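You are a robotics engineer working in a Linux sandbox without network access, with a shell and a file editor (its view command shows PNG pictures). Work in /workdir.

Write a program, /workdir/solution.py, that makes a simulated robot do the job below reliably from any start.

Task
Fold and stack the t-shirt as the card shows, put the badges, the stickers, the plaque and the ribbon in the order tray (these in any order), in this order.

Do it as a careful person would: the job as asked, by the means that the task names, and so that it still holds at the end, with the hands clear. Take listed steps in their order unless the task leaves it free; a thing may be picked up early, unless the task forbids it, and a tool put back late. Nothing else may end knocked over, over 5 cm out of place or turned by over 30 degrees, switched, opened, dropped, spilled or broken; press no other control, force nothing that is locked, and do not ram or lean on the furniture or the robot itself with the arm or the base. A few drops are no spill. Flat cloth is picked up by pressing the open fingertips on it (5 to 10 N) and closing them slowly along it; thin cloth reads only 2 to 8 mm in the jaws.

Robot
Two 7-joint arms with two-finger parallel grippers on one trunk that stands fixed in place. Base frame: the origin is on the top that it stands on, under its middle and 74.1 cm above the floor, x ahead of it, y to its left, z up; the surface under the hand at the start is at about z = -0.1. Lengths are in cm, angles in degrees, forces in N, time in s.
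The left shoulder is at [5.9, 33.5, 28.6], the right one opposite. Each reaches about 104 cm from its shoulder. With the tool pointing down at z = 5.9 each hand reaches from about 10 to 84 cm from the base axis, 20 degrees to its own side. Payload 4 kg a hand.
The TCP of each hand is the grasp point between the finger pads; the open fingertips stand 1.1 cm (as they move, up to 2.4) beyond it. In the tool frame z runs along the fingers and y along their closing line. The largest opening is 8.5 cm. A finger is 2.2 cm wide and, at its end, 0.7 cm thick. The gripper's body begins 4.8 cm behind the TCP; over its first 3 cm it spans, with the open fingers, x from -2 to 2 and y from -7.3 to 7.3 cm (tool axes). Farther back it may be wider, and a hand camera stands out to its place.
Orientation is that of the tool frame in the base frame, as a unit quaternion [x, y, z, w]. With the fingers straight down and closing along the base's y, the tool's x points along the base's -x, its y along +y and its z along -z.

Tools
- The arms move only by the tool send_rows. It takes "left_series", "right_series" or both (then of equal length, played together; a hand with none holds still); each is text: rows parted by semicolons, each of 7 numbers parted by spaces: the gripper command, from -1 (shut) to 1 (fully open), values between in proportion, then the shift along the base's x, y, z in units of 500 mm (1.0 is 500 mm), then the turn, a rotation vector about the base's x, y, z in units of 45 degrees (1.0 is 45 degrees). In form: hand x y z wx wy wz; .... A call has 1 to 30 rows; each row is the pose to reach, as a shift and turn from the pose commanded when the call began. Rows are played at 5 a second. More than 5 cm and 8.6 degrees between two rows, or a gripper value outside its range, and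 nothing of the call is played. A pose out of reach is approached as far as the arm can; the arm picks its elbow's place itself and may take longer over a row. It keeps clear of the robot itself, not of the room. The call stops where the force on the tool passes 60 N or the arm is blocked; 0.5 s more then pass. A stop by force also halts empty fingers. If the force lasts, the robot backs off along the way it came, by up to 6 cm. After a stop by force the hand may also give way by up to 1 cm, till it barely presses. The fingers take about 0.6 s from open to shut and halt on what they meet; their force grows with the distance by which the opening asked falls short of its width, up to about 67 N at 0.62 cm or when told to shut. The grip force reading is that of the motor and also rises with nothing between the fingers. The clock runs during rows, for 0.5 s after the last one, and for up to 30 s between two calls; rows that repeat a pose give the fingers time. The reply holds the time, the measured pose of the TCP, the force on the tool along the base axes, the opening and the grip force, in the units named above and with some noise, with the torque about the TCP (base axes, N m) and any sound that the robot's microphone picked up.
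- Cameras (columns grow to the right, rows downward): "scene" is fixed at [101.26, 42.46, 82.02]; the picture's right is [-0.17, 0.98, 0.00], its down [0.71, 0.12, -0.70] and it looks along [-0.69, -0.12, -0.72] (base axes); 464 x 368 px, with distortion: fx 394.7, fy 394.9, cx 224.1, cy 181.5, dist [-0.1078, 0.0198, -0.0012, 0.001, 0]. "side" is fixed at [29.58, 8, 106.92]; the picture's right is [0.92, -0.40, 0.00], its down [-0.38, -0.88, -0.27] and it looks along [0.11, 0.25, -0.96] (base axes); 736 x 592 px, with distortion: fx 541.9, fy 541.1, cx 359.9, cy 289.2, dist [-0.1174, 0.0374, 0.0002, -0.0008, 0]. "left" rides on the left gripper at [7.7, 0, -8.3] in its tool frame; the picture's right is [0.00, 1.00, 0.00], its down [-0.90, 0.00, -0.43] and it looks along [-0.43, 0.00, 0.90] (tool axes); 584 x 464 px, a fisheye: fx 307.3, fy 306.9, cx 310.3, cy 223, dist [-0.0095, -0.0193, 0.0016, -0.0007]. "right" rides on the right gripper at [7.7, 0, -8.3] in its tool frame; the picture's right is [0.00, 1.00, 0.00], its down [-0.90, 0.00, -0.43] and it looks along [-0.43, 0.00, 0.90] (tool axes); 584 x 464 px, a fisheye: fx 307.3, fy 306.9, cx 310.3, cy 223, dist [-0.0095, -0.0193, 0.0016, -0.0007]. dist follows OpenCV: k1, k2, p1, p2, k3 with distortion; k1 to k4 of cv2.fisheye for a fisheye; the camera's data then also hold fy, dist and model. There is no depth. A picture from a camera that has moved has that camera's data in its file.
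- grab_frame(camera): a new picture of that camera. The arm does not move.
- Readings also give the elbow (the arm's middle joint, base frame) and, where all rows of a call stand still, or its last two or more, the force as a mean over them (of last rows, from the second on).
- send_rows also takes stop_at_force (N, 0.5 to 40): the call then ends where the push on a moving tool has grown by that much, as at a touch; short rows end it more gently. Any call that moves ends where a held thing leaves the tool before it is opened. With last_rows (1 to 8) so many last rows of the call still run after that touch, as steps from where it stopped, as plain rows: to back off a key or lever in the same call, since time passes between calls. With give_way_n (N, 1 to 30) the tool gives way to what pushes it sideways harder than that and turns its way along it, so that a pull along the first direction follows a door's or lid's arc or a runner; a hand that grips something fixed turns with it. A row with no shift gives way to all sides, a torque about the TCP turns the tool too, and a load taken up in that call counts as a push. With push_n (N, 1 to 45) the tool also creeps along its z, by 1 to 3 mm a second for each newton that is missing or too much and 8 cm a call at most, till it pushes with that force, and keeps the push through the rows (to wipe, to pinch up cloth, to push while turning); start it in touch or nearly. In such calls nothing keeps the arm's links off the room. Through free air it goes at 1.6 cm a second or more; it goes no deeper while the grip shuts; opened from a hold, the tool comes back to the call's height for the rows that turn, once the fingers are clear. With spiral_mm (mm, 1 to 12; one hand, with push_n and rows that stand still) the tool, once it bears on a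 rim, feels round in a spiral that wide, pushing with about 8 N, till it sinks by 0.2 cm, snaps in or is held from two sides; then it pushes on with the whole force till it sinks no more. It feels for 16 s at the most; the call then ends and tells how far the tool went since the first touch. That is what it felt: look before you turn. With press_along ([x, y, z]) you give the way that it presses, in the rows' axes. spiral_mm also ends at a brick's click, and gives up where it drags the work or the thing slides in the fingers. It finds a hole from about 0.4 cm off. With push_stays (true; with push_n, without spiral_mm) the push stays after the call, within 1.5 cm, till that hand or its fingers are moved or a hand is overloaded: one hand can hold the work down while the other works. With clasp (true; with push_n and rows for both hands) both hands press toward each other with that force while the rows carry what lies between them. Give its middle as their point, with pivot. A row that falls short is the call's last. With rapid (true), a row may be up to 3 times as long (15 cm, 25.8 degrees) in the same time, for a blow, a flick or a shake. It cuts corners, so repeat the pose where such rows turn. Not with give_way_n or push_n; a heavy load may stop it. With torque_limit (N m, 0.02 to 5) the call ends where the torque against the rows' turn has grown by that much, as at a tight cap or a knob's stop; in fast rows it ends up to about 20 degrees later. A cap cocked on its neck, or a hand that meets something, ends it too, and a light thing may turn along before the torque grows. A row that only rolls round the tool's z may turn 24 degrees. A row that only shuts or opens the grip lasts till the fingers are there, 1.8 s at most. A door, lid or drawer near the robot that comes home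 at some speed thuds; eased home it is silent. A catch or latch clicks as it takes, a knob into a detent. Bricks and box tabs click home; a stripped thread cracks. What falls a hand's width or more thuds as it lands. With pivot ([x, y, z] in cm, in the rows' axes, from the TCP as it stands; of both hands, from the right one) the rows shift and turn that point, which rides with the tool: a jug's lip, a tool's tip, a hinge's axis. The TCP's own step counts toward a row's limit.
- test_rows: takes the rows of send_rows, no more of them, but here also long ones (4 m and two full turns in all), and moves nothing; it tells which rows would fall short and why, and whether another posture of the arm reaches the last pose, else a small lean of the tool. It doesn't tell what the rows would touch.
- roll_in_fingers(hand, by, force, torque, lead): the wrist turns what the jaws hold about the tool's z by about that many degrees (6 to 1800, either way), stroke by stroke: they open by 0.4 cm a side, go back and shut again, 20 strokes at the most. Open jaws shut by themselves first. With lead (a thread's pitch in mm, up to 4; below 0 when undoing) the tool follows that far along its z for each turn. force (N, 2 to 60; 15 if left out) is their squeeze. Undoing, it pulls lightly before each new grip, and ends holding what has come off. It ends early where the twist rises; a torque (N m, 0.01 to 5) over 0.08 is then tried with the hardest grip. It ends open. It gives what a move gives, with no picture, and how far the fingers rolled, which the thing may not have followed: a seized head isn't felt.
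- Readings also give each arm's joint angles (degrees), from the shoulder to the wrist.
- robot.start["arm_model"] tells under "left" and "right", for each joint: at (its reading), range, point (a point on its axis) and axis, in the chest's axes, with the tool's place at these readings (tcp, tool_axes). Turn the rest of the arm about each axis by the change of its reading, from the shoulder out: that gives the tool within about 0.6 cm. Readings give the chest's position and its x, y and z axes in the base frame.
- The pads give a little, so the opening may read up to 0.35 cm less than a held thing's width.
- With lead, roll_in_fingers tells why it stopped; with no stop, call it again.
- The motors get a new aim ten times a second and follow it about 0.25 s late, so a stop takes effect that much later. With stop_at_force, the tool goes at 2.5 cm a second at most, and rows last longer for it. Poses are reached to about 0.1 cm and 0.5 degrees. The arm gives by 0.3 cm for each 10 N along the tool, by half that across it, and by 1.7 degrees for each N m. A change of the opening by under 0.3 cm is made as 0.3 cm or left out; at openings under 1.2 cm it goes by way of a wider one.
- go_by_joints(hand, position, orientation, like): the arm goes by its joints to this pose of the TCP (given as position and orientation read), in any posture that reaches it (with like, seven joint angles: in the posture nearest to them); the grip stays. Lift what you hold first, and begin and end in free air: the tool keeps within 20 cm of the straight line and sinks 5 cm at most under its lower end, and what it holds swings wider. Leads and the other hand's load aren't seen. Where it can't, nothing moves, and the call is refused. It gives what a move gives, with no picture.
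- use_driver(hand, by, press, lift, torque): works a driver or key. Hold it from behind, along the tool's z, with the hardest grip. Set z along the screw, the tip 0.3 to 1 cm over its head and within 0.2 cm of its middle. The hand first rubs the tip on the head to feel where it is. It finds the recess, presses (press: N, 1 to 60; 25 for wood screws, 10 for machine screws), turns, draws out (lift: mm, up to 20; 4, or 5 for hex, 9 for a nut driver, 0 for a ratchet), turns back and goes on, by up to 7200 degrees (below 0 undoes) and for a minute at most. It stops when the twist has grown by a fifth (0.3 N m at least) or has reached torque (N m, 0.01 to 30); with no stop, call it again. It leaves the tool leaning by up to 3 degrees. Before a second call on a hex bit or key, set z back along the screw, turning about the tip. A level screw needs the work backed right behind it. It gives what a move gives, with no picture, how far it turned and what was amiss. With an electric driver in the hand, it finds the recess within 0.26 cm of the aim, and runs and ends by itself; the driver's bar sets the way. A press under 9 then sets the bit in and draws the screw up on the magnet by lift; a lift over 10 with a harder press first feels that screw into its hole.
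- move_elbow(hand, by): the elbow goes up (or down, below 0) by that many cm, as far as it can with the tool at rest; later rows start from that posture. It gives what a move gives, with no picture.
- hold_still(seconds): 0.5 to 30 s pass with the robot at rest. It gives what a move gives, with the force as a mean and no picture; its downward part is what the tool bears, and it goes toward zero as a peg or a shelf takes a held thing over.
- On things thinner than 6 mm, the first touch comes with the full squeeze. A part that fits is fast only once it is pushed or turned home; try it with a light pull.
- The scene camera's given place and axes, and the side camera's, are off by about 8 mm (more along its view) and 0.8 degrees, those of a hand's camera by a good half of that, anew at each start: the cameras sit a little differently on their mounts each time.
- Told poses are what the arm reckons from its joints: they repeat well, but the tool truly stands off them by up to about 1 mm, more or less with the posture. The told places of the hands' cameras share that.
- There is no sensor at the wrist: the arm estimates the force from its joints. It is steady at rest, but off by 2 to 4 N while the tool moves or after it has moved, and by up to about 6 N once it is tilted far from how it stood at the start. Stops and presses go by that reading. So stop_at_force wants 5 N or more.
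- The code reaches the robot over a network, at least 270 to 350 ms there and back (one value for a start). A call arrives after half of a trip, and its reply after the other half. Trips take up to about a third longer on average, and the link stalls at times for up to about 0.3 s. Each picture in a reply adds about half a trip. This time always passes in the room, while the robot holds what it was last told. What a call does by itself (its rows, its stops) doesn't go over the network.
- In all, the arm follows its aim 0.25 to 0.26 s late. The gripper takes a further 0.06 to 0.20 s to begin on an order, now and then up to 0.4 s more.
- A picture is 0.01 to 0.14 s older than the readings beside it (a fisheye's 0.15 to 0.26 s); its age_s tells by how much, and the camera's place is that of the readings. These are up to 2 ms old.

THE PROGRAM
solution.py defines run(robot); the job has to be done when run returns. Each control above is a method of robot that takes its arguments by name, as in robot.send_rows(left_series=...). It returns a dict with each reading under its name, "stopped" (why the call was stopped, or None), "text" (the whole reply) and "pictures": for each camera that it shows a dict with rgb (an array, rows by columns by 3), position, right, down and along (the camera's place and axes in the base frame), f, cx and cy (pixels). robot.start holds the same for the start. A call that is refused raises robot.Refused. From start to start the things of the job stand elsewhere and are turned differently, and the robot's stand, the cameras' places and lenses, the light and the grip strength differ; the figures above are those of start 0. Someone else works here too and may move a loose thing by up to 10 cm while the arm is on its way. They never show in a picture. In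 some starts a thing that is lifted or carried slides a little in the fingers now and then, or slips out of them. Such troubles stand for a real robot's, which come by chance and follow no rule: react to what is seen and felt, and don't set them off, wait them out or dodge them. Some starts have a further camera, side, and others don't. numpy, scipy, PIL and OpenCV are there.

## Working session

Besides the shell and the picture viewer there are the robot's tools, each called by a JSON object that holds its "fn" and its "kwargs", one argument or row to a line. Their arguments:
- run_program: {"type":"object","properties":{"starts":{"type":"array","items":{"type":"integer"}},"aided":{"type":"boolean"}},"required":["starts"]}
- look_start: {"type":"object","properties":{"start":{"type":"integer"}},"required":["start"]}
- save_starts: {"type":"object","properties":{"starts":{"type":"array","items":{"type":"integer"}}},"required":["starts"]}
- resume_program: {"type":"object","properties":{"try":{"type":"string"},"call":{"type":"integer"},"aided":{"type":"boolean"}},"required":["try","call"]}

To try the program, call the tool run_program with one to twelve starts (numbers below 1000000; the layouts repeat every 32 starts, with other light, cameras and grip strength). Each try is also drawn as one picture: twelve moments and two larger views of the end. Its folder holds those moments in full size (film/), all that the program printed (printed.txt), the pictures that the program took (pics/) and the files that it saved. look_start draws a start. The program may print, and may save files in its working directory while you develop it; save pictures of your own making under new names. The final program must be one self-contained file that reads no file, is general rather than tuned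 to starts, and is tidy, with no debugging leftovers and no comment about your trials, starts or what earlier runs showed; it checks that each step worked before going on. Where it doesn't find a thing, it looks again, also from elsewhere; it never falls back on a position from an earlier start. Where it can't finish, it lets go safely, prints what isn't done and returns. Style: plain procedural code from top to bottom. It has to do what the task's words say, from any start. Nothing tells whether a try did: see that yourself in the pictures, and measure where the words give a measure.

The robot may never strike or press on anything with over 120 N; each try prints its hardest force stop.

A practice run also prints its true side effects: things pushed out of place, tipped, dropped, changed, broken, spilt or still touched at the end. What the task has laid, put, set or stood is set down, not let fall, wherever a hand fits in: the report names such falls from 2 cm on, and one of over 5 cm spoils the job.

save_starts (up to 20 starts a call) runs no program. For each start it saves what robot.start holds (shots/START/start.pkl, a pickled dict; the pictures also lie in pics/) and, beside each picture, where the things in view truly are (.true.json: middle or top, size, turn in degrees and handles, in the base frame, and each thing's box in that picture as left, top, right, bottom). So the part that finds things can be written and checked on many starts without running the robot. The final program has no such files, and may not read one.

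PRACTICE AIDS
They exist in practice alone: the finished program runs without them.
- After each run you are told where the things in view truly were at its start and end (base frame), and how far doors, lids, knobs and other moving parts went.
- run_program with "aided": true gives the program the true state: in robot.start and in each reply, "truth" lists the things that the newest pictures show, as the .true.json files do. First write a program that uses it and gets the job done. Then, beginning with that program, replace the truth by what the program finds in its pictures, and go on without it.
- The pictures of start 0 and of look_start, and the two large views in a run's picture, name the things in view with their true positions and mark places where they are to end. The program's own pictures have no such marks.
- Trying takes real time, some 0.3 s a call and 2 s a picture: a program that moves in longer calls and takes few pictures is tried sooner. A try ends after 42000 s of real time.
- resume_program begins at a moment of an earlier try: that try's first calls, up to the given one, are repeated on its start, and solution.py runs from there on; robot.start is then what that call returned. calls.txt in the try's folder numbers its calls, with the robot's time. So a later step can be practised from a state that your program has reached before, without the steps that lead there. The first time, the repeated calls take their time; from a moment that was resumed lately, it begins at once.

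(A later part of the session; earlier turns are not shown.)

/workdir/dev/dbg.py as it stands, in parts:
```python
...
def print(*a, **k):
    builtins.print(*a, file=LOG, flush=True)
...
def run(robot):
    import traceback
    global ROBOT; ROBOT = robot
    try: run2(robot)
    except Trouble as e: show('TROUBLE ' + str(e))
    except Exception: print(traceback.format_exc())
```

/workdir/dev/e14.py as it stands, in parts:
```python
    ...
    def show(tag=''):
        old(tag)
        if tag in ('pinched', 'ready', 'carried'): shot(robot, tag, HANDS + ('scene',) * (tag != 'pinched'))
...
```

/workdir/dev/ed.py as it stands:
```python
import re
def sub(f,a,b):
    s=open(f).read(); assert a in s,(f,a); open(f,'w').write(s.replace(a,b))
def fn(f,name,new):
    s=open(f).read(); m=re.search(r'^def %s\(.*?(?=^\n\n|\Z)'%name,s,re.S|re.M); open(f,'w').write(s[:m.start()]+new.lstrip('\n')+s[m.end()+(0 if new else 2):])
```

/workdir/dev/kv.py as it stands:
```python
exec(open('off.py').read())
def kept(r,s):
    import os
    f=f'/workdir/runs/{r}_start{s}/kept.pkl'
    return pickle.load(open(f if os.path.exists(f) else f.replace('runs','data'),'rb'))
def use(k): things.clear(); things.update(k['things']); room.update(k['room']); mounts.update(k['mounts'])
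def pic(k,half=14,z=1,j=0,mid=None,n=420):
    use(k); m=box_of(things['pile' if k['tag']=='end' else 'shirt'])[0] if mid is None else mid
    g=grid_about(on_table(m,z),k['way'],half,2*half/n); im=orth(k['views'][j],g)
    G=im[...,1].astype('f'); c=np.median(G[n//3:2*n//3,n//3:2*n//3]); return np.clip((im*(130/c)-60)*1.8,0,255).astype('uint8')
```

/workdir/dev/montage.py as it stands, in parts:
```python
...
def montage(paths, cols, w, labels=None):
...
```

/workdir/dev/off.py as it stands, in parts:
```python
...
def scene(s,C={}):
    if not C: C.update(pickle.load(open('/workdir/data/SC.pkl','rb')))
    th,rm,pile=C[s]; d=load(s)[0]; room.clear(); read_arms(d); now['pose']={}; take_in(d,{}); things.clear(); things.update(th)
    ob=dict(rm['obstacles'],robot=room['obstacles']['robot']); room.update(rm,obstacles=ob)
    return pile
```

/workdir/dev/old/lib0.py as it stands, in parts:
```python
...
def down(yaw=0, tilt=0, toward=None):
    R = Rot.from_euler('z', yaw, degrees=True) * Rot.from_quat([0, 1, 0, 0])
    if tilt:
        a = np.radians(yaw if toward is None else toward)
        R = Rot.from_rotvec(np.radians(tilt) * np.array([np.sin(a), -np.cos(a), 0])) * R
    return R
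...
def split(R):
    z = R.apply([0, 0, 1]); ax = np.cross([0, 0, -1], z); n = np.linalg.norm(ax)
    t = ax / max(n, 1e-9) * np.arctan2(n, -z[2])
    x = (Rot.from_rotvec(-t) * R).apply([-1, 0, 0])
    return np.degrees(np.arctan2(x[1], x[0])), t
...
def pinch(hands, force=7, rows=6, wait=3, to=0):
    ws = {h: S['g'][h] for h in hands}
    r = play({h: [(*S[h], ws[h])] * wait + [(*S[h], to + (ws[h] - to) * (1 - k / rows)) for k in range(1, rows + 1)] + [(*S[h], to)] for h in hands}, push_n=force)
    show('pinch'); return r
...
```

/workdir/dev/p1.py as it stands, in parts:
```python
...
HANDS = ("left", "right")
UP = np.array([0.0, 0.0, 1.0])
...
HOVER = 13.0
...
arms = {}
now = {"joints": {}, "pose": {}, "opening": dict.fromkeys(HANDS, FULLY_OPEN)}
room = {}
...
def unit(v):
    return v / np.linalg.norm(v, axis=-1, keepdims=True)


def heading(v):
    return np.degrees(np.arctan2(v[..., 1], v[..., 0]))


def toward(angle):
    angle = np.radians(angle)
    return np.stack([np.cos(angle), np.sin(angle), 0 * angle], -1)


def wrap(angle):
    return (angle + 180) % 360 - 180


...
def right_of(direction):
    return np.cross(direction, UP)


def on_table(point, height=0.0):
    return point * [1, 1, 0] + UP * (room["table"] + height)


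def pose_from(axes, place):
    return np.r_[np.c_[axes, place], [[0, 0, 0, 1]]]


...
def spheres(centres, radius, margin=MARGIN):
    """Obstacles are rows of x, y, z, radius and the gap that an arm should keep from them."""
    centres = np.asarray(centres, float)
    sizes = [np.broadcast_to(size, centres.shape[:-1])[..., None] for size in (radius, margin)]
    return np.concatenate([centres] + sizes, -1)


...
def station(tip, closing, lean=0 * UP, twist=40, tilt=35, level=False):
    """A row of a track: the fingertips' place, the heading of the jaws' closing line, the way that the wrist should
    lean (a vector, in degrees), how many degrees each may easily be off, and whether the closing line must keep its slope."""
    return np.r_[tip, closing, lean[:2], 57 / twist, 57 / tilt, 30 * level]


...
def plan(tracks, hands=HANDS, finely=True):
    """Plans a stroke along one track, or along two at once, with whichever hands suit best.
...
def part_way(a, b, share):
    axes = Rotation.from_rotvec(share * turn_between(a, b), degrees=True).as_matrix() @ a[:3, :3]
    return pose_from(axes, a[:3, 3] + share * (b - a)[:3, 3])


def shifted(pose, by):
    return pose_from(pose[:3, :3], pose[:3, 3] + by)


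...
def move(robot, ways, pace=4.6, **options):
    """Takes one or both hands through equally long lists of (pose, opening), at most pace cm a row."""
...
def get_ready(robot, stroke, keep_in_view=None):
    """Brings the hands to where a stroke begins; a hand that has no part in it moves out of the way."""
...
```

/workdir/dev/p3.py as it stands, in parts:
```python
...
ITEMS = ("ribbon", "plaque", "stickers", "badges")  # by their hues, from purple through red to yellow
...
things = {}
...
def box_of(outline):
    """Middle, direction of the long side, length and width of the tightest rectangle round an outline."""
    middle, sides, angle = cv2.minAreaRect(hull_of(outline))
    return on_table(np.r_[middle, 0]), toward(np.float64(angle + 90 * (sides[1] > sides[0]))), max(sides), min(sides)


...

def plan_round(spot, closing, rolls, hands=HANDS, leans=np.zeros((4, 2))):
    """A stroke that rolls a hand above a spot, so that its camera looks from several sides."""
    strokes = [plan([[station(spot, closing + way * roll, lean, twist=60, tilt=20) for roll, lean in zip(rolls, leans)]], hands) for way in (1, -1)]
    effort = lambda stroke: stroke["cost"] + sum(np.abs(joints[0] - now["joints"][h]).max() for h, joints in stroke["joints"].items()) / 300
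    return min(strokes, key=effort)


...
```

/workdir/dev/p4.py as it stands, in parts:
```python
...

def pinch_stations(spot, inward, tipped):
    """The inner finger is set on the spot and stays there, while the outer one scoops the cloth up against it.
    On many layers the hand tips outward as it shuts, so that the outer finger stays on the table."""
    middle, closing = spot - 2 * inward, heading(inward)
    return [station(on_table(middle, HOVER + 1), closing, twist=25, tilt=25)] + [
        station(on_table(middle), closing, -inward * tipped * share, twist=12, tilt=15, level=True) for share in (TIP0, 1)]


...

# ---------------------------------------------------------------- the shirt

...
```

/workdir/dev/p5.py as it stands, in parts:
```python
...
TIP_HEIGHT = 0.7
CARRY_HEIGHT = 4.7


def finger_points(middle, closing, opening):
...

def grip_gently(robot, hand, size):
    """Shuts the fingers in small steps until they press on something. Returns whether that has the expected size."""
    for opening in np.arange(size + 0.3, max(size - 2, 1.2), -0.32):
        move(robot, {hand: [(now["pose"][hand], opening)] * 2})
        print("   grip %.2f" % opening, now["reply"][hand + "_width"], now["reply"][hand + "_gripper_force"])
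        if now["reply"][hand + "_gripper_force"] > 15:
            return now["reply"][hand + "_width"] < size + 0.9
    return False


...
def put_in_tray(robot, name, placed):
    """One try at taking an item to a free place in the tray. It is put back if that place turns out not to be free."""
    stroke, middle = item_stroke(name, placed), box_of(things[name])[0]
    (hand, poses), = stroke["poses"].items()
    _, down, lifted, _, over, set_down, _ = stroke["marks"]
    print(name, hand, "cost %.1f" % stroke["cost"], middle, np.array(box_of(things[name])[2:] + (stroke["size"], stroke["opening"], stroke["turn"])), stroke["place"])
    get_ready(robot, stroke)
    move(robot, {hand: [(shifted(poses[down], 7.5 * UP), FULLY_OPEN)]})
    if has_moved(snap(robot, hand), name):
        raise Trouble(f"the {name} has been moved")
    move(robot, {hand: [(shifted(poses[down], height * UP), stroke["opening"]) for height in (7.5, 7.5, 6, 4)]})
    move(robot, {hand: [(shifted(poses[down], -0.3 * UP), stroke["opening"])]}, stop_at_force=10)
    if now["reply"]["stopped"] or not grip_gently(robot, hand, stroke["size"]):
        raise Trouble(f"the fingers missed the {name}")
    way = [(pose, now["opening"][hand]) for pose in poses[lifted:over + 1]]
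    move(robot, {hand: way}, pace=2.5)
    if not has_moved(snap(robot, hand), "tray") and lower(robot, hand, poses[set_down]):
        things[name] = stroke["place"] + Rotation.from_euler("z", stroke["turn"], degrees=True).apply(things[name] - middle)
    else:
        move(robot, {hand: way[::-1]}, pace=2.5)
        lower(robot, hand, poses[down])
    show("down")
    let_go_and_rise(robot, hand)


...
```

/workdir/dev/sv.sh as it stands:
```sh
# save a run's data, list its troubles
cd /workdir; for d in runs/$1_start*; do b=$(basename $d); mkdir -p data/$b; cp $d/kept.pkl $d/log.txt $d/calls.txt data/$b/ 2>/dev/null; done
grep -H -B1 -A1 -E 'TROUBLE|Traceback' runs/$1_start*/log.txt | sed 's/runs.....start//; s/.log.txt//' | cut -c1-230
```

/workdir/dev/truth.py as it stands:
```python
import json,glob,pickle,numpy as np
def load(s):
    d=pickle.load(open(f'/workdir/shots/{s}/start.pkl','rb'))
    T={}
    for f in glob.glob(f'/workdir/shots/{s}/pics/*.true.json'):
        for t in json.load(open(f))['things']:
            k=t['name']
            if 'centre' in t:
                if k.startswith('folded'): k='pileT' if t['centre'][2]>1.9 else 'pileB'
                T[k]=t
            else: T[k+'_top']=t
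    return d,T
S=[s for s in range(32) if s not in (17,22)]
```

```bash
cd /workdir; bash dev/sv.sh 022; for d in runs/022_start*; do cp $d/scene.pkl data/$(basename $d)/; done; cd dev; cat > t32.py <<'E'
import re,glob,sys
from truth import load
for name in sys.argv[2:]:
  for d in sorted(glob.glob(f'/workdir/runs/{sys.argv[1]}_start*'),key=lambda d:int(d.split('start')[-1])):
    s=int(d.split('start')[-1]); t=open(d+'/log.txt').read()
    for m in re.finditer(r'^%s (\w+) cost.*?\] \[(.*?)\].*?\n(.*?)\] (down.*?)\n'%name,t,re.S|re.M):
        print(s,name,load(s%32)[1].get(name,{}).get('size'),' '.join(m[2].split()[:3]),'|',' ; '.join(re.findall(r'grip (.*)',m[3])),'|',re.findall(r'w([\d.]+)',m[4])[m[1]=='right'],*re.findall(r'fill \w+ \d+ (.*)',m[3]))
E
python t32.py 022 badges stickers; python t32.py 022 plaque ribbon | awk 'NR%3==0'; grep -c again ../runs/022*/log.txt | tr '\n' ' ' | sed 's/..\/runs\/022_//g'
```

```text
3 badges [6.6, 4.2, 2.8] 7. 4.7 4.7 | 5.01 4.99 0.0 ; 4.69 4.72 0.1 ; 4.37 4.4 0.1 ; 4.05 4.19 9.6 ; 3.73 4.16 30.3 | 4.16 1.00 1.00
5 badges [6.1, 3.9, 3.0] 6.5 4.4 4.4 | 4.73 4.72 0.1 ; 4.41 4.4 0.1 ; 4.09 4.12 0.1 ; 3.77 3.88 1.6 ; 3.45 3.64 8.7 ; 3.13 3.32 11.8 ; 2.81 3.0 13.9 ; 2.49 2.76 18.0 | 2.76 1.00 1.00
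6 badges [6.1, 4.0, 2.9] 6.5 4.4 4.4 | 4.68 4.73 0.0 ; 4.36 4.45 0.1 ; 4.04 4.03 0.1 ; 3.72 3.93 7.2 ; 3.40 3.87 23.3 | 3.87 1.00 1.00
7 badges [6.7, 4.3, 2.8] 7. 4.6 4.6 | 4.93 4.93 0.1 ; 4.61 4.59 0.1 ; 4.29 4.32 0.0 ; 3.97 4.25 12.3 ; 3.65 4.11 35.2 | 4.11 1.00 1.00
11 badges [6.8, 4.4, 2.8] 7.2 4.9 4.9 | 5.19 5.21 0.0 ; 4.87 4.93 0.0 ; 4.55 4.51 0.0 ; 4.23 4.41 3.8 ; 3.91 4.38 11.8 ; 3.59 4.3 21.7 | 4.3 1.00 1.00
12 badges [6.5, 4.2, 2.8] 6.7 4.4 4.4 | 4.73 4.73 0.1 ; 4.41 4.39 0.0 ; 4.09 4.15 3.1 ; 3.77 3.94 15.2 | 3.94 1.00 1.00
15 badges [6.5, 4.2, 2.8] 6.8 4.5 4.5 | 4.80 4.8 0.0 ; 4.48 4.53 0.1 ; 4.16 4.19 2.8 ; 3.84 3.97 12.2 ; 3.52 3.72 14.9 ; 3.20 3.35 12.2 ; 2.88 3.16 23.7 | 3.16 1.00 1.00
23 badges [6.3, 4.1, 3.0] 6.8 4.6 4.6 | 4.93 4.91 0.2 ; 4.61 4.64 0.1 ; 4.29 4.32 0.2 ; 3.97 4.08 1.8 ; 3.65 3.96 19.1 | 3.96 1.00 0.99
24 badges [6.9, 4.5, 2.9] 7.3 4.8 4.8 | 5.09 5.12 0.0 ; 4.77 4.8 0.0 ; 4.45 4.48 3.1 ; 4.13 4.45 24.7 | 4.45 1.00 1.00
27 badges [6.1, 4.0, 2.6] 6.4 4.3 4.3 | 4.60 4.62 0.1 ; 4.28 4.32 0.0 ; 3.96 4.05 0.1 ; 3.64 3.88 9.9 ; 3.32 3.54 7.0 ; 3.00 3.23 13.6 ; 2.68 2.99 19.5 | 2.99 1.00 1.00
29 badges [6.8, 4.4, 2.7] 7.2 4.9 4.9 | 5.17 5.22 0.0 ; 4.85 4.81 0.0 ; 4.53 4.51 0.1 ; 4.21 4.37 4.0 ; 3.89 4.33 16.5 | 4.33 1.00 1.00
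31 badges [6.9, 4.5, 2.9] 7.2 4.8 4.8 | 5.10 5.12 0.1 ; 4.78 4.8 0.0 ; 4.46 4.52 0.0 ; 4.14 4.45 9.0 ; 3.82 4.45 22.3 | 4.39 1.00 0.99
3 stickers [4.4, 4.2, 3.0] 4.8 4.8 4.9 | 5.23 5.25 0.1 ; 4.91 4.93 0.0 ; 4.59 4.64 0.0 ; 4.27 4.32 3.8 ; 3.95 4.32 24.2 | 4.32 0.89 1.00
5 stickers [4.4, 4.2, 3.3] 4.8 4.7 4.8 | 5.14 5.2 0.0 ; 4.82 4.8 0.0 ; 4.50 4.52 0.1 ; 4.18 4.24 2.1 ; 3.86 4.24 23.1 | 4.24 0.79 1.00
6 stickers [4.9, 4.6, 3.4] 5.3 5.2 5.4 | 5.72 5.67 0.1 ; 5.40 5.41 0.0 ; 5.08 5.07 0.0 ; 4.76 4.81 0.1 ; 4.44 4.68 16.2 | 4.68 0.79 1.00
7 stickers [4.4, 4.1, 3.0] 4.6 4.5 4.5 | 4.84 4.83 0.0 ; 4.52 4.52 0.0 ; 4.20 4.35 19.8 | 4.35 0.82 1.00
11 stickers [4.8, 4.6, 3.0] 7.3 4.4 4.4 | 4.69 4.72 0.1 ; 4.37 4.44 0.1 ; 4.05 4.27 17.6 | 4.27 1.00 1.00
12 stickers [4.5, 4.3, 3.0] 4.9 4.8 4.9 | 5.17 5.24 0.1 ; 4.85 4.83 0.1 ; 4.53 4.52 0.0 ; 4.21 4.35 22.3 | 4.35 0.90 1.00
15 stickers [4.6, 4.4, 3.4] 5. 4.9 5.2 | 5.48 5.52 0.1 ; 5.16 5.12 0.1 ; 4.84 4.84 0.5 ; 4.52 4.56 2.0 ; 4.20 4.56 28.9 | 4.56 0.88 1.00
23 stickers [4.7, 4.5, 3.4] 5.4 5.1 5.4 | 5.74 5.8 0.1 ; 5.42 5.4 0.0 ; 5.10 5.08 0.1 ; 4.78 4.8 0.1 ; 4.46 4.68 17.6 | 4.68 0.87 1.00
24 stickers [4.5, 4.3, 3.2] 4.9 4.8 5. | 5.30 5.31 0.0 ; 4.98 5.04 0.1 ; 4.66 4.64 0.0 ; 4.34 4.51 11.8 ; 4.02 4.51 37.2 | 4.51 0.82 0.98
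27 stickers [4.6, 4.4, 3.3] 4.9 4.9 5.1 | 5.39 5.44 0.1 ; 5.07 5.13 0.0 ; 4.75 4.73 0.1 ; 4.43 4.59 16.5 | 4.59 0.94 1.00
29 stickers [4.3, 4.1, 3.0] 4.8 4.7 4.7 | 4.96 4.92 0.0 ; 4.64 4.62 0.0 ; 4.32 4.33 0.1 ; 4.00 4.22 18.2 | 4.22 0.88 1.00
31 stickers [4.4, 4.2, 3.0] 4.8 4.7 4.7 | 5.02 5.04 0.0 ; 4.70 4.72 0.0 ; 4.38 4.45 0.0 ; 4.06 4.24 19.7 | 4.24 0.83 0.99
6 plaque [6.5, 3.8, 2.2] 6.4 3.9 3.9 | 4.19 4.21 0.1 ; 3.87 3.93 0.0 ; 3.55 3.85 17.2 | 3.85 0.72 0.95
12 plaque [6.4, 3.7, 1.9] 6.2 3.7 3.7 | 4.04 4.05 0.0 ; 3.72 3.71 0.0 ; 3.40 3.71 27.8 | 3.71 1.00 0.99
24 plaque [6.4, 3.7, 2.1] 6.2 3.7 3.7 | 3.98 4.0 0.0 ; 3.66 3.76 0.9 ; 3.34 3.76 34.8 | 3.76 1.00 0.95
31 plaque [6.8, 4.0, 1.9] 6.6 3.9 6.6 | 6.88 6.92 0.1 ; 6.56 6.8 21.0 | 6.8 1.00 1.00
6 ribbon [4.6, 4.6, 2.4] 4.5 4.4 4.5 | 4.75 4.73 0.0 ; 4.43 4.55 4.5 ; 4.11 4.55 24.4 | 4.55 0.94 0.95
12 ribbon [4.7, 4.7, 2.7] 4.7 4.5 4.8 | 5.06 5.03 0.1 ; 4.74 4.73 0.1 ; 4.42 4.62 22.6 | 4.62 0.93 0.99
24 ribbon [4.3, 4.3, 2.7] 4.2 4.2 4.2 | 4.53 4.51 0.0 ; 4.21 4.24 0.9 ; 3.89 4.24 24.2 | 4.24 0.93 0.95
31 ribbon [4.2, 4.2, 2.6] 4.2 4.1 4.2 | 4.54 4.52 0.0 ; 4.22 4.24 0.0 ; 3.90 4.16 20.3 | 4.12 0.93 0.96
start11/log.txt:0 start12/log.txt:0 start15/log.txt:0 start23/log.txt:0 start24/log.txt:0 start27/log.txt:0 start29/log.txt:0 start3/log.txt:0 start31/log.txt:0 start5/log.txt:0 start6/log.txt:0 start7/log.txt:0 
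```

```bash
cd /workdir/dev; python - <<'E'
from ed import *
fn('p5.py','grip_gently','''def grip_gently(robot, hand, size, force):
    """Shuts the fingers until they press with a force. Returns whether they hold something of the expected size.
    The gripper makes no change as small as one of these steps, so each goes by way of a wider opening."""
    for opening in np.arange(size + 0.1, max(size - 2, 1.2), -0.16):
        move(robot, {hand: [(now["pose"][hand], opening + wider) for wider in (0.52, 0.52, 0, 0)]})
        print("   grip %.2f" % opening, now["reply"][hand + "_width"], now["reply"][hand + "_gripper_force"])
        if now["reply"][hand + "_gripper_force"] > force:
            return now["reply"][hand + "_width"] < size + 0.9
    return False
''')
sub('p5.py','grip_gently(robot, hand, stroke["size"])','grip_gently(robot, hand, stroke["size"], CARTON_GRIP if name == "badges" else FIRM_GRIP)')
sub('p5.py','CARRY_HEIGHT = 4.7\n','CARRY_HEIGHT = 4.7\nCARTON_GRIP, FIRM_GRIP = 3.5, 12.0\n')
E
cat > t33.py <<'E'
exec(open('kv.py').read())
C=pickle.load(open('/workdir/data/SC.pkl','rb'))
for f in glob.glob('/workdir/data/022_start*/scene.pkl'): C[int(f.split('start')[1].split('/')[0])]=pickle.load(open(f,'rb'))
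import re
for s in (2,8,14,16,20):
    k=kept('021',s)[0]; th=dict(k['things']); T=load(s)[1]['green t-shirt']
    th['shirt']=np.array(T['own_corners']+[T['neck']])
    m,a,_,_=(room.update(k['room']),box_of(th['pile']))[1]; f=max((a,-a,right_of(a),-right_of(a)),key=lambda w:w@room['back']); L=np.ptp(th['pile']@f)
    C[s]=(th,k['room'],dict(fold=m-f*L/2,forwards=f,length=L,width=np.ptp(th['pile']@right_of(f)),height=3.7))
pickle.dump(C,open('/workdir/data/SC.pkl','wb')); print(sorted(C))
E
python t33.py; cat > dr.py <<'E'
def draw(extra=(),n=300):
    im=np.full((n*2//3,n,3),255,'uint8'); A=np.array([right_of(room['back']),-room['back']]); sc=n/135
    px=lambda p:np.int32((np.asarray(p)@A.T+[45,52])*sc)
    for k,o in things.items():
        if k!='shirt': cv2.fillPoly(im,[px(o)],{'pile':(0,150,0),'tray':(200,80,0)}.get(k,(0,100,255)))
    cv2.fillConvexPoly(im,cv2.convexHull(px(room['card'])),(150,150,150))
    w=room['obstacles']['wall'][0,:3]-1e5*room['back']; cv2.polylines(im,[px([w-200*A[0],w+200*A[0]])],0,(0,0,0))
    for p in [0*UP]+[arms[h]['foot'] for h in HANDS]: cv2.circle(im,px(p).tolist(),int(5*sc),(0,0,0),-1)
    cv2.polylines(im,[px([0*UP,[-15,0,0]])],0,(0,0,0),3)
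    for e,c in zip(extra,[(0,160,0),(255,0,255),(0,0,255),(255,0,0)]*3): cv2.polylines(im,[px(e)],1,c,1)
    return im
E
cat > t34.py <<'E'
exec(open('kv.py').read()); exec(open('dr.py').read())
SS=[s for s in S if s!=30]; ims=[]
for s in SS: scene(s); ims.append(draw([things['shirt']]))
cv2.imwrite('a.png',montage(ims,6,300,SS))
E
python t34.py
```

```text
[0, 1, 2, 3, 4, 5, 6, 7, 8, 9, 10, 11, 12, 13, 14, 15, 16, 18, 19, 20, 21, 23, 24, 25, 26, 27, 28, 29, 31]
```

View /workdir/dev/a.png

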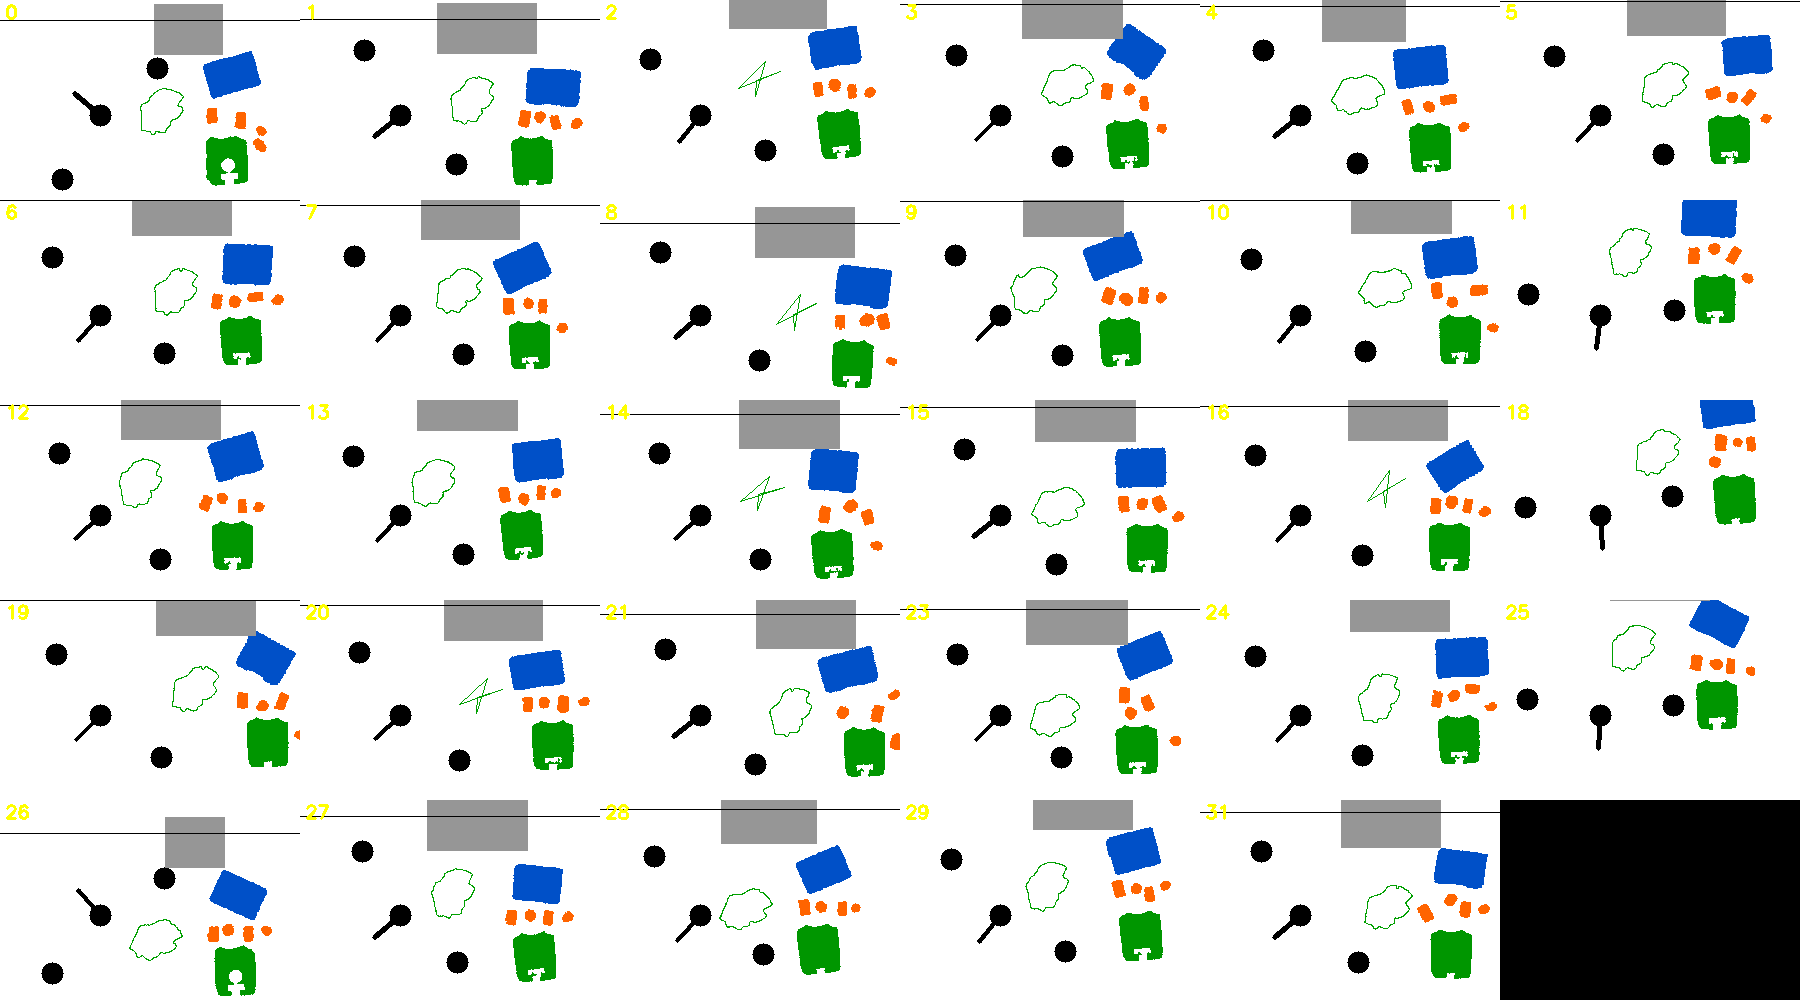

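```bash
cd /workdir/dev; cp p4.py p4_021.py; cp p1.py p1_021.py; python - <<'E'
from ed import *
s=open('p4.py').read()
a=s.index('def pinch_stations'); b=s.index('# ---------------------------------------------------------------- the shirt')
s=s[:a]+'''# How cloth is pinched: the opening, how far the hand tips outward as it shuts, and how deep it presses.
THIN, THICK = (3.5, 0, 0.15), (6.5, 18, 0.27)
HEM_SHORT, GRIP_IN, GRIP_HALF, STACK_LEAN, STACK_DRAG, STACK_END, SWEEP, OVER = 4.3, 5.2, 6.8, 50, 3.0, 1.6, 0.3, 0.3


def pinch_stations(spot, inward, pinch):
    """The inner finger is set on the spot and stays there, while the outer one scoops the cloth up against it.
    On many layers the hand tips outward as it shuts, so that the outer finger stays on the table."""
    outer, closing = spot - (pinch[0] - 1.5) * inward, heading(inward)
    return [station(on_table(spot - 2 * inward, HOVER + 1), closing, twist=25, tilt=25)] + [
        station(on_table(tip), closing, -inward * pinch[1] * share, twist=12, tilt=15, level=True) for tip, share in ((outer, 0.37), (spot, 1))]


def laying_tracks(spots, inwards, drawn_in, ends, way, descent, lean, pinch=THIN):
    """Both hands pinch the cloth at spots, lift it (moving by drawn_in) till it hangs free, carry it over and lay it
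    down along way, so that they finish at ends. The descent lists how far before and above the ends they pass."""
    spots, ends = on_table(np.array(spots)), np.array(ends)
    turn = wrap(heading(ends[1] - ends[0]) - heading(spots[1] - spots[0]))
    descent = [ends.mean(0) - way * back + UP * height for back, height in descent + [(-1, HOVER + 1)]]
    lifted = (spots.mean(0) + drawn_in) * [1, 1, 0] + descent[0] * UP
    over = (lifted + descent[0]) / 2 + 1.5 * UP
    over[0] = max(over[0], 30 * min(np.linalg.norm(descent[0] - lifted) / 40, 1))
    path = [(spots.mean(0) + (lifted - spots.mean(0)) * [0.3, 0.3, 0.45], 0, 0, 0), (lifted, 0.15, 1, 0), (over, 0.6, 1, 0)]
    path += [(middle, 1, 1, share) for middle, share in zip(descent, (0, 0, 0.5, 1, 1, 1, 0.7))]
    tracks = []
    for spot, end, inward in zip(spots, ends, inwards):
        tracks.append(pinch_stations(spot, inward, pinch))
        first, last = spot - spots.mean(0), end - ends.mean(0)
        for middle, turned, spread, share in path:
            span = np.linalg.norm(first) + spread * (np.linalg.norm(last) - np.linalg.norm(first))
            tip = middle + span * toward(heading(first) + turned * turn)
            tracks[-1].append(station(tip, heading(inward) + turned * turn, way * lean * share, 50 - 25 * share, 50 - 20 * share))
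    return tracks


def folding_track(spot, end, rise, last_height, inward=None):
    """A hand pinches the cloth at spot and takes it over to end in an arc."""
    way = (end - spot) * [1, 1, 0]
    inward = unit(way) if inward is None else inward
    arc = [on_table(spot + way * along, last_height + np.linalg.norm(way) * rise * up)
           for along, up in ((0.12, 0.55), (0.4, 1), (0.72, 0.8), (0.95, 0.25), (1, 0))]
    arc += [on_table(end + 3 * unit(way), height) for height in (last_height + 1.5, HOVER + 1)]
    return pinch_stations(spot, inward, THIN) + [station(tip, heading(inward), twist=22, tilt=25) for tip in arc]


def shake_out_tracks(tips, hem, forwards):
    """The sleeves stick out of the heap on both sides. The shirt hangs a little askew from them."""
    across = unit((tips[1] - tips[0]) * [1, 1, 0])
    ends = hem + np.array([(22.7, 16.4), (28.4, -19.2)]) @ [forwards, right_of(forwards)]
    descent = [(29.5, 34), (29, 27.5), (14, 13), (1, 2), (0, 0.8), (-3, 2.3)]
    return laying_tracks([tips[0] + 4.2 * across, tips[1] - 3.9 * across], [across, -across], 0 * UP, ends,
                         right_of(unit(ends[1] - ends[0])), descent, 0, SLEEVE)


def hem_lift_tracks(corners, inward, hem, forwards, length):
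    """The first corner is to become the right one."""
    across = unit(corners[1] - corners[0])
    inward = unit(inward - across * (inward @ across))
    spots = [corners[0] + 2 * inward + 1.5 * across, corners[1] + 2 * inward - 1.5 * across]
    ends = [hem + 1.7 * forwards + right_of(forwards) * sign * (np.linalg.norm(spots[1] - spots[0]) - 1) for sign in (0.5, -0.5)]
    descent = [(length - 0.5, length + 2.5), (length - 1, length - 4), (0.45 * length, 0.42 * length), (1, 2), (0, 0.8), (-3, 2.3)]
    return laying_tracks(spots, [inward] * 2, 18 * inward, ends, -forwards, descent, 15)


def side_fold_tracks(sleeve, corner, hem, forwards, width, above_corner):
    outward = right_of(forwards) * np.sign((corner - hem) @ right_of(forwards))
    spots = [sleeve - 2.8 * outward, corner - 2 * outward + above_corner * forwards]
    return [folding_track(spot, spot - 2 * outward * ((spot - hem) @ outward - crease), 0.36, 0.7)
            for spot, crease in zip(spots, (width / 2 - 0.2, width / 2 - 0.5))]


def hem_fold_tracks(corners, collar, forwards):
    """The first corner is the right one."""
    side = right_of(forwards)
    spots = [corner + 2.2 * forwards - 2 * sign * side for corner, sign in zip(corners, (1, -1))]
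    return [folding_track(spot, collar - HEM_SHORT * forwards + side * sign * ((spots[0] - spots[1]) @ side), 0.42, 1.3)
            for spot, sign in zip(spots, (0.5, -0.5))]


def stacking_tracks(fold, forwards, length, pile):
    """Takes the packet by both shoulders and lays it down the other way up, fold on fold with the pile."""
    hang = length - GRIP_IN
    spots = [fold + hang * forwards + GRIP_HALF * sign * right_of(forwards) for sign in (1, -1)]
    ends = [pile["fold"] + UP * pile["height"] + (hang + OVER) * pile["forwards"] - GRIP_HALF * sign * right_of(pile["forwards"]) for sign in (1, -1)]
    descent = [(hang + STACK_DRAG, hang + 4.5), (hang + STACK_DRAG - 0.5, hang - 2), (0.38 * hang, 0.58 * hang), (1, STACK_END + 1.2), (0, STACK_END), (-5, STACK_END + SWEEP)]
    return laying_tracks(spots, [-forwards] * 2, -0.7 * hang * forwards, ends, pile["forwards"], descent, STACK_LEAN, THICK)


def seated(pose, opening, by=0 * UP):
    """A step of a way at which the lower fingertip, not the middle between the tips, is at the pose's height."""
    return shifted(pose, by + UP * (abs(pose[2, 0]) + abs(pose[2, 1]) * (opening / 2 + 0.5))), opening


def holding(hand):
    return now["reply"][hand + "_width"] > 0.06


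def carry_cloth(robot, stroke, pinch, pace):
    """Runs a stroke. Returns False, with the cloth left where it lay, if a hand has not got hold of it."""
    opening, _, press = pinch
    print("stroke cost %.1f" % stroke["cost"], *[np.degrees(np.arccos(-stroke["poses"][h][stroke["marks"], 2, 2])).round() for h in stroke["poses"]])
    move(robot, {hand: [(now["pose"][hand], THIN[0])] for hand in stroke["poses"]})
    get_ready(robot, stroke)
    down, first, ready, last, cleared = stroke["marks"][[1, 2, -7, -3, -2]]
    scoop, give_up, carry, release = {}, {}, {}, {}
    for hand, poses in stroke["poses"].items():
        outward = poses[first, :3, 1] * np.sign(poses[first, :3, 1] @ (poses[down] - poses[first])[:3, 3]) * [1, 1, 0]
        closing = [(opening, 5), (opening, 1.3), (opening, -0.12)] + [(width, -press) for width in np.linspace(opening, 1.3, round(0.85 * opening))]
        scoop[hand] = [seated(part_way(poses[first], pose_from(poses[down, :3, :3], poses[first, :3, 3]), np.interp(width, [1.3, opening], [0, 1])),
                              width, UP * height + outward * width / 2)
                       for width, height in closing + [(0, 0.06 - press), (0, -0.05), (0, 0), (0, 1.2)]]
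        give_up[hand] = [scoop[hand][1], scoop[hand][0], (poses[0], opening)]
        carry[hand] = [seated(pose, 0) for pose in poses[first + 1:last + 1]]
        away = unit((poses[cleared] - poses[last])[:3, 3] * [1, 1, 0])
        release[hand] = [seated(poses[last], 2, away * along + UP * up) for along, up in ((0.1, 0), (0.5, 0), (1, 0.1))]
        release[hand] += [seated(poses[cleared], 2), (poses[-1], 2)]
    move(robot, scoop)
    show("pinched")
    if not all(map(holding, scoop)):
        move(robot, give_up)
        return False
    move(robot, {hand: way[:ready - first] for hand, way in carry.items()}, pace)
    show("ready")
    move(robot, {hand: way[ready - first:] for hand, way in carry.items()}, pace)
    show("carried")
    move(robot, release, [4, 4, 4, 1.5, 4.5])
    return True


'''+s[b:]
s=s.replace('THIN, THICK = (3.5, 0, 0.15),','THIN, SLEEVE, THICK = (3.4, 0, 0.15), (4.0, 0, 0.15),')
open('p4.py','w').write(s)
sub('p3.py','def plan_round(','''def keep_off(names):
    """Makes the rims of these things obstacles for the arms."""
    rims = [on_table(things[name][::max(round(len(things[name]) / box_of(things[name])[2]), 1)], 2.4) for name in names]
    room["obstacles"]["things"] = spheres(np.concatenate(rims + [np.zeros((0, 3))]), 0.9, 2.0)


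def plan_round(''')
E
cat > t35.py <<'E'
exec(open('kv.py').read())
import cProfile,pstats
pile=scene(13); f=toward(np.float64(65)); 
for n in ((),ITEMS+('tray','pile')):
    keep_off(n); t=time.time(); T=stacking_tracks(np.array([23,-6,0.]),f,22,pile); print(plan(T)['cost'],time.time()-t, sum(map(len,room['obstacles'].values())));t=time.time(); plan(T,finely=False); print(time.time()-t)
cProfile.run('plan(T,finely=False)','/tmp/p'); pstats.Stats('/tmp/p').sort_stats('tottime').print_stats(8)
E
OMP_NUM_THREADS=1 OPENBLAS_NUM_THREADS=1 python t35.py | cut -c1-150
```

```text
8.892445706083011 0.45027661323547363 122
0.20163774490356445
8.892548645285569 0.4165608882904053 189
0.218048095703125
Mon Jan  4 11:14:50 2027    /tmp/p

         44785 function calls in 0.222 seconds

   Ordered by: internal time
   List reduced from 187 to 8 due to restriction <8>

   ncalls  tottime  percall  cumtime  percall filename:lineno(function)
       64    0.064    0.001    0.088    0.001 p1.py:116(nearest)
       56    0.026    0.000    0.212    0.004 p1.py:183(improve)
      106    0.024    0.000    0.033    0.000 p1.py:106(forward)
      641    0.019    0.000    0.019    0.000 {method 'reduce' of 'numpy.ufunc' objects}
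      218    0.009    0.000    0.009    0.000 {built-in method numpy._core._multiarray_umath.c_einsum}
       64    0.008    0.000    0.017    0.000 p1.py:128(closeness)
```

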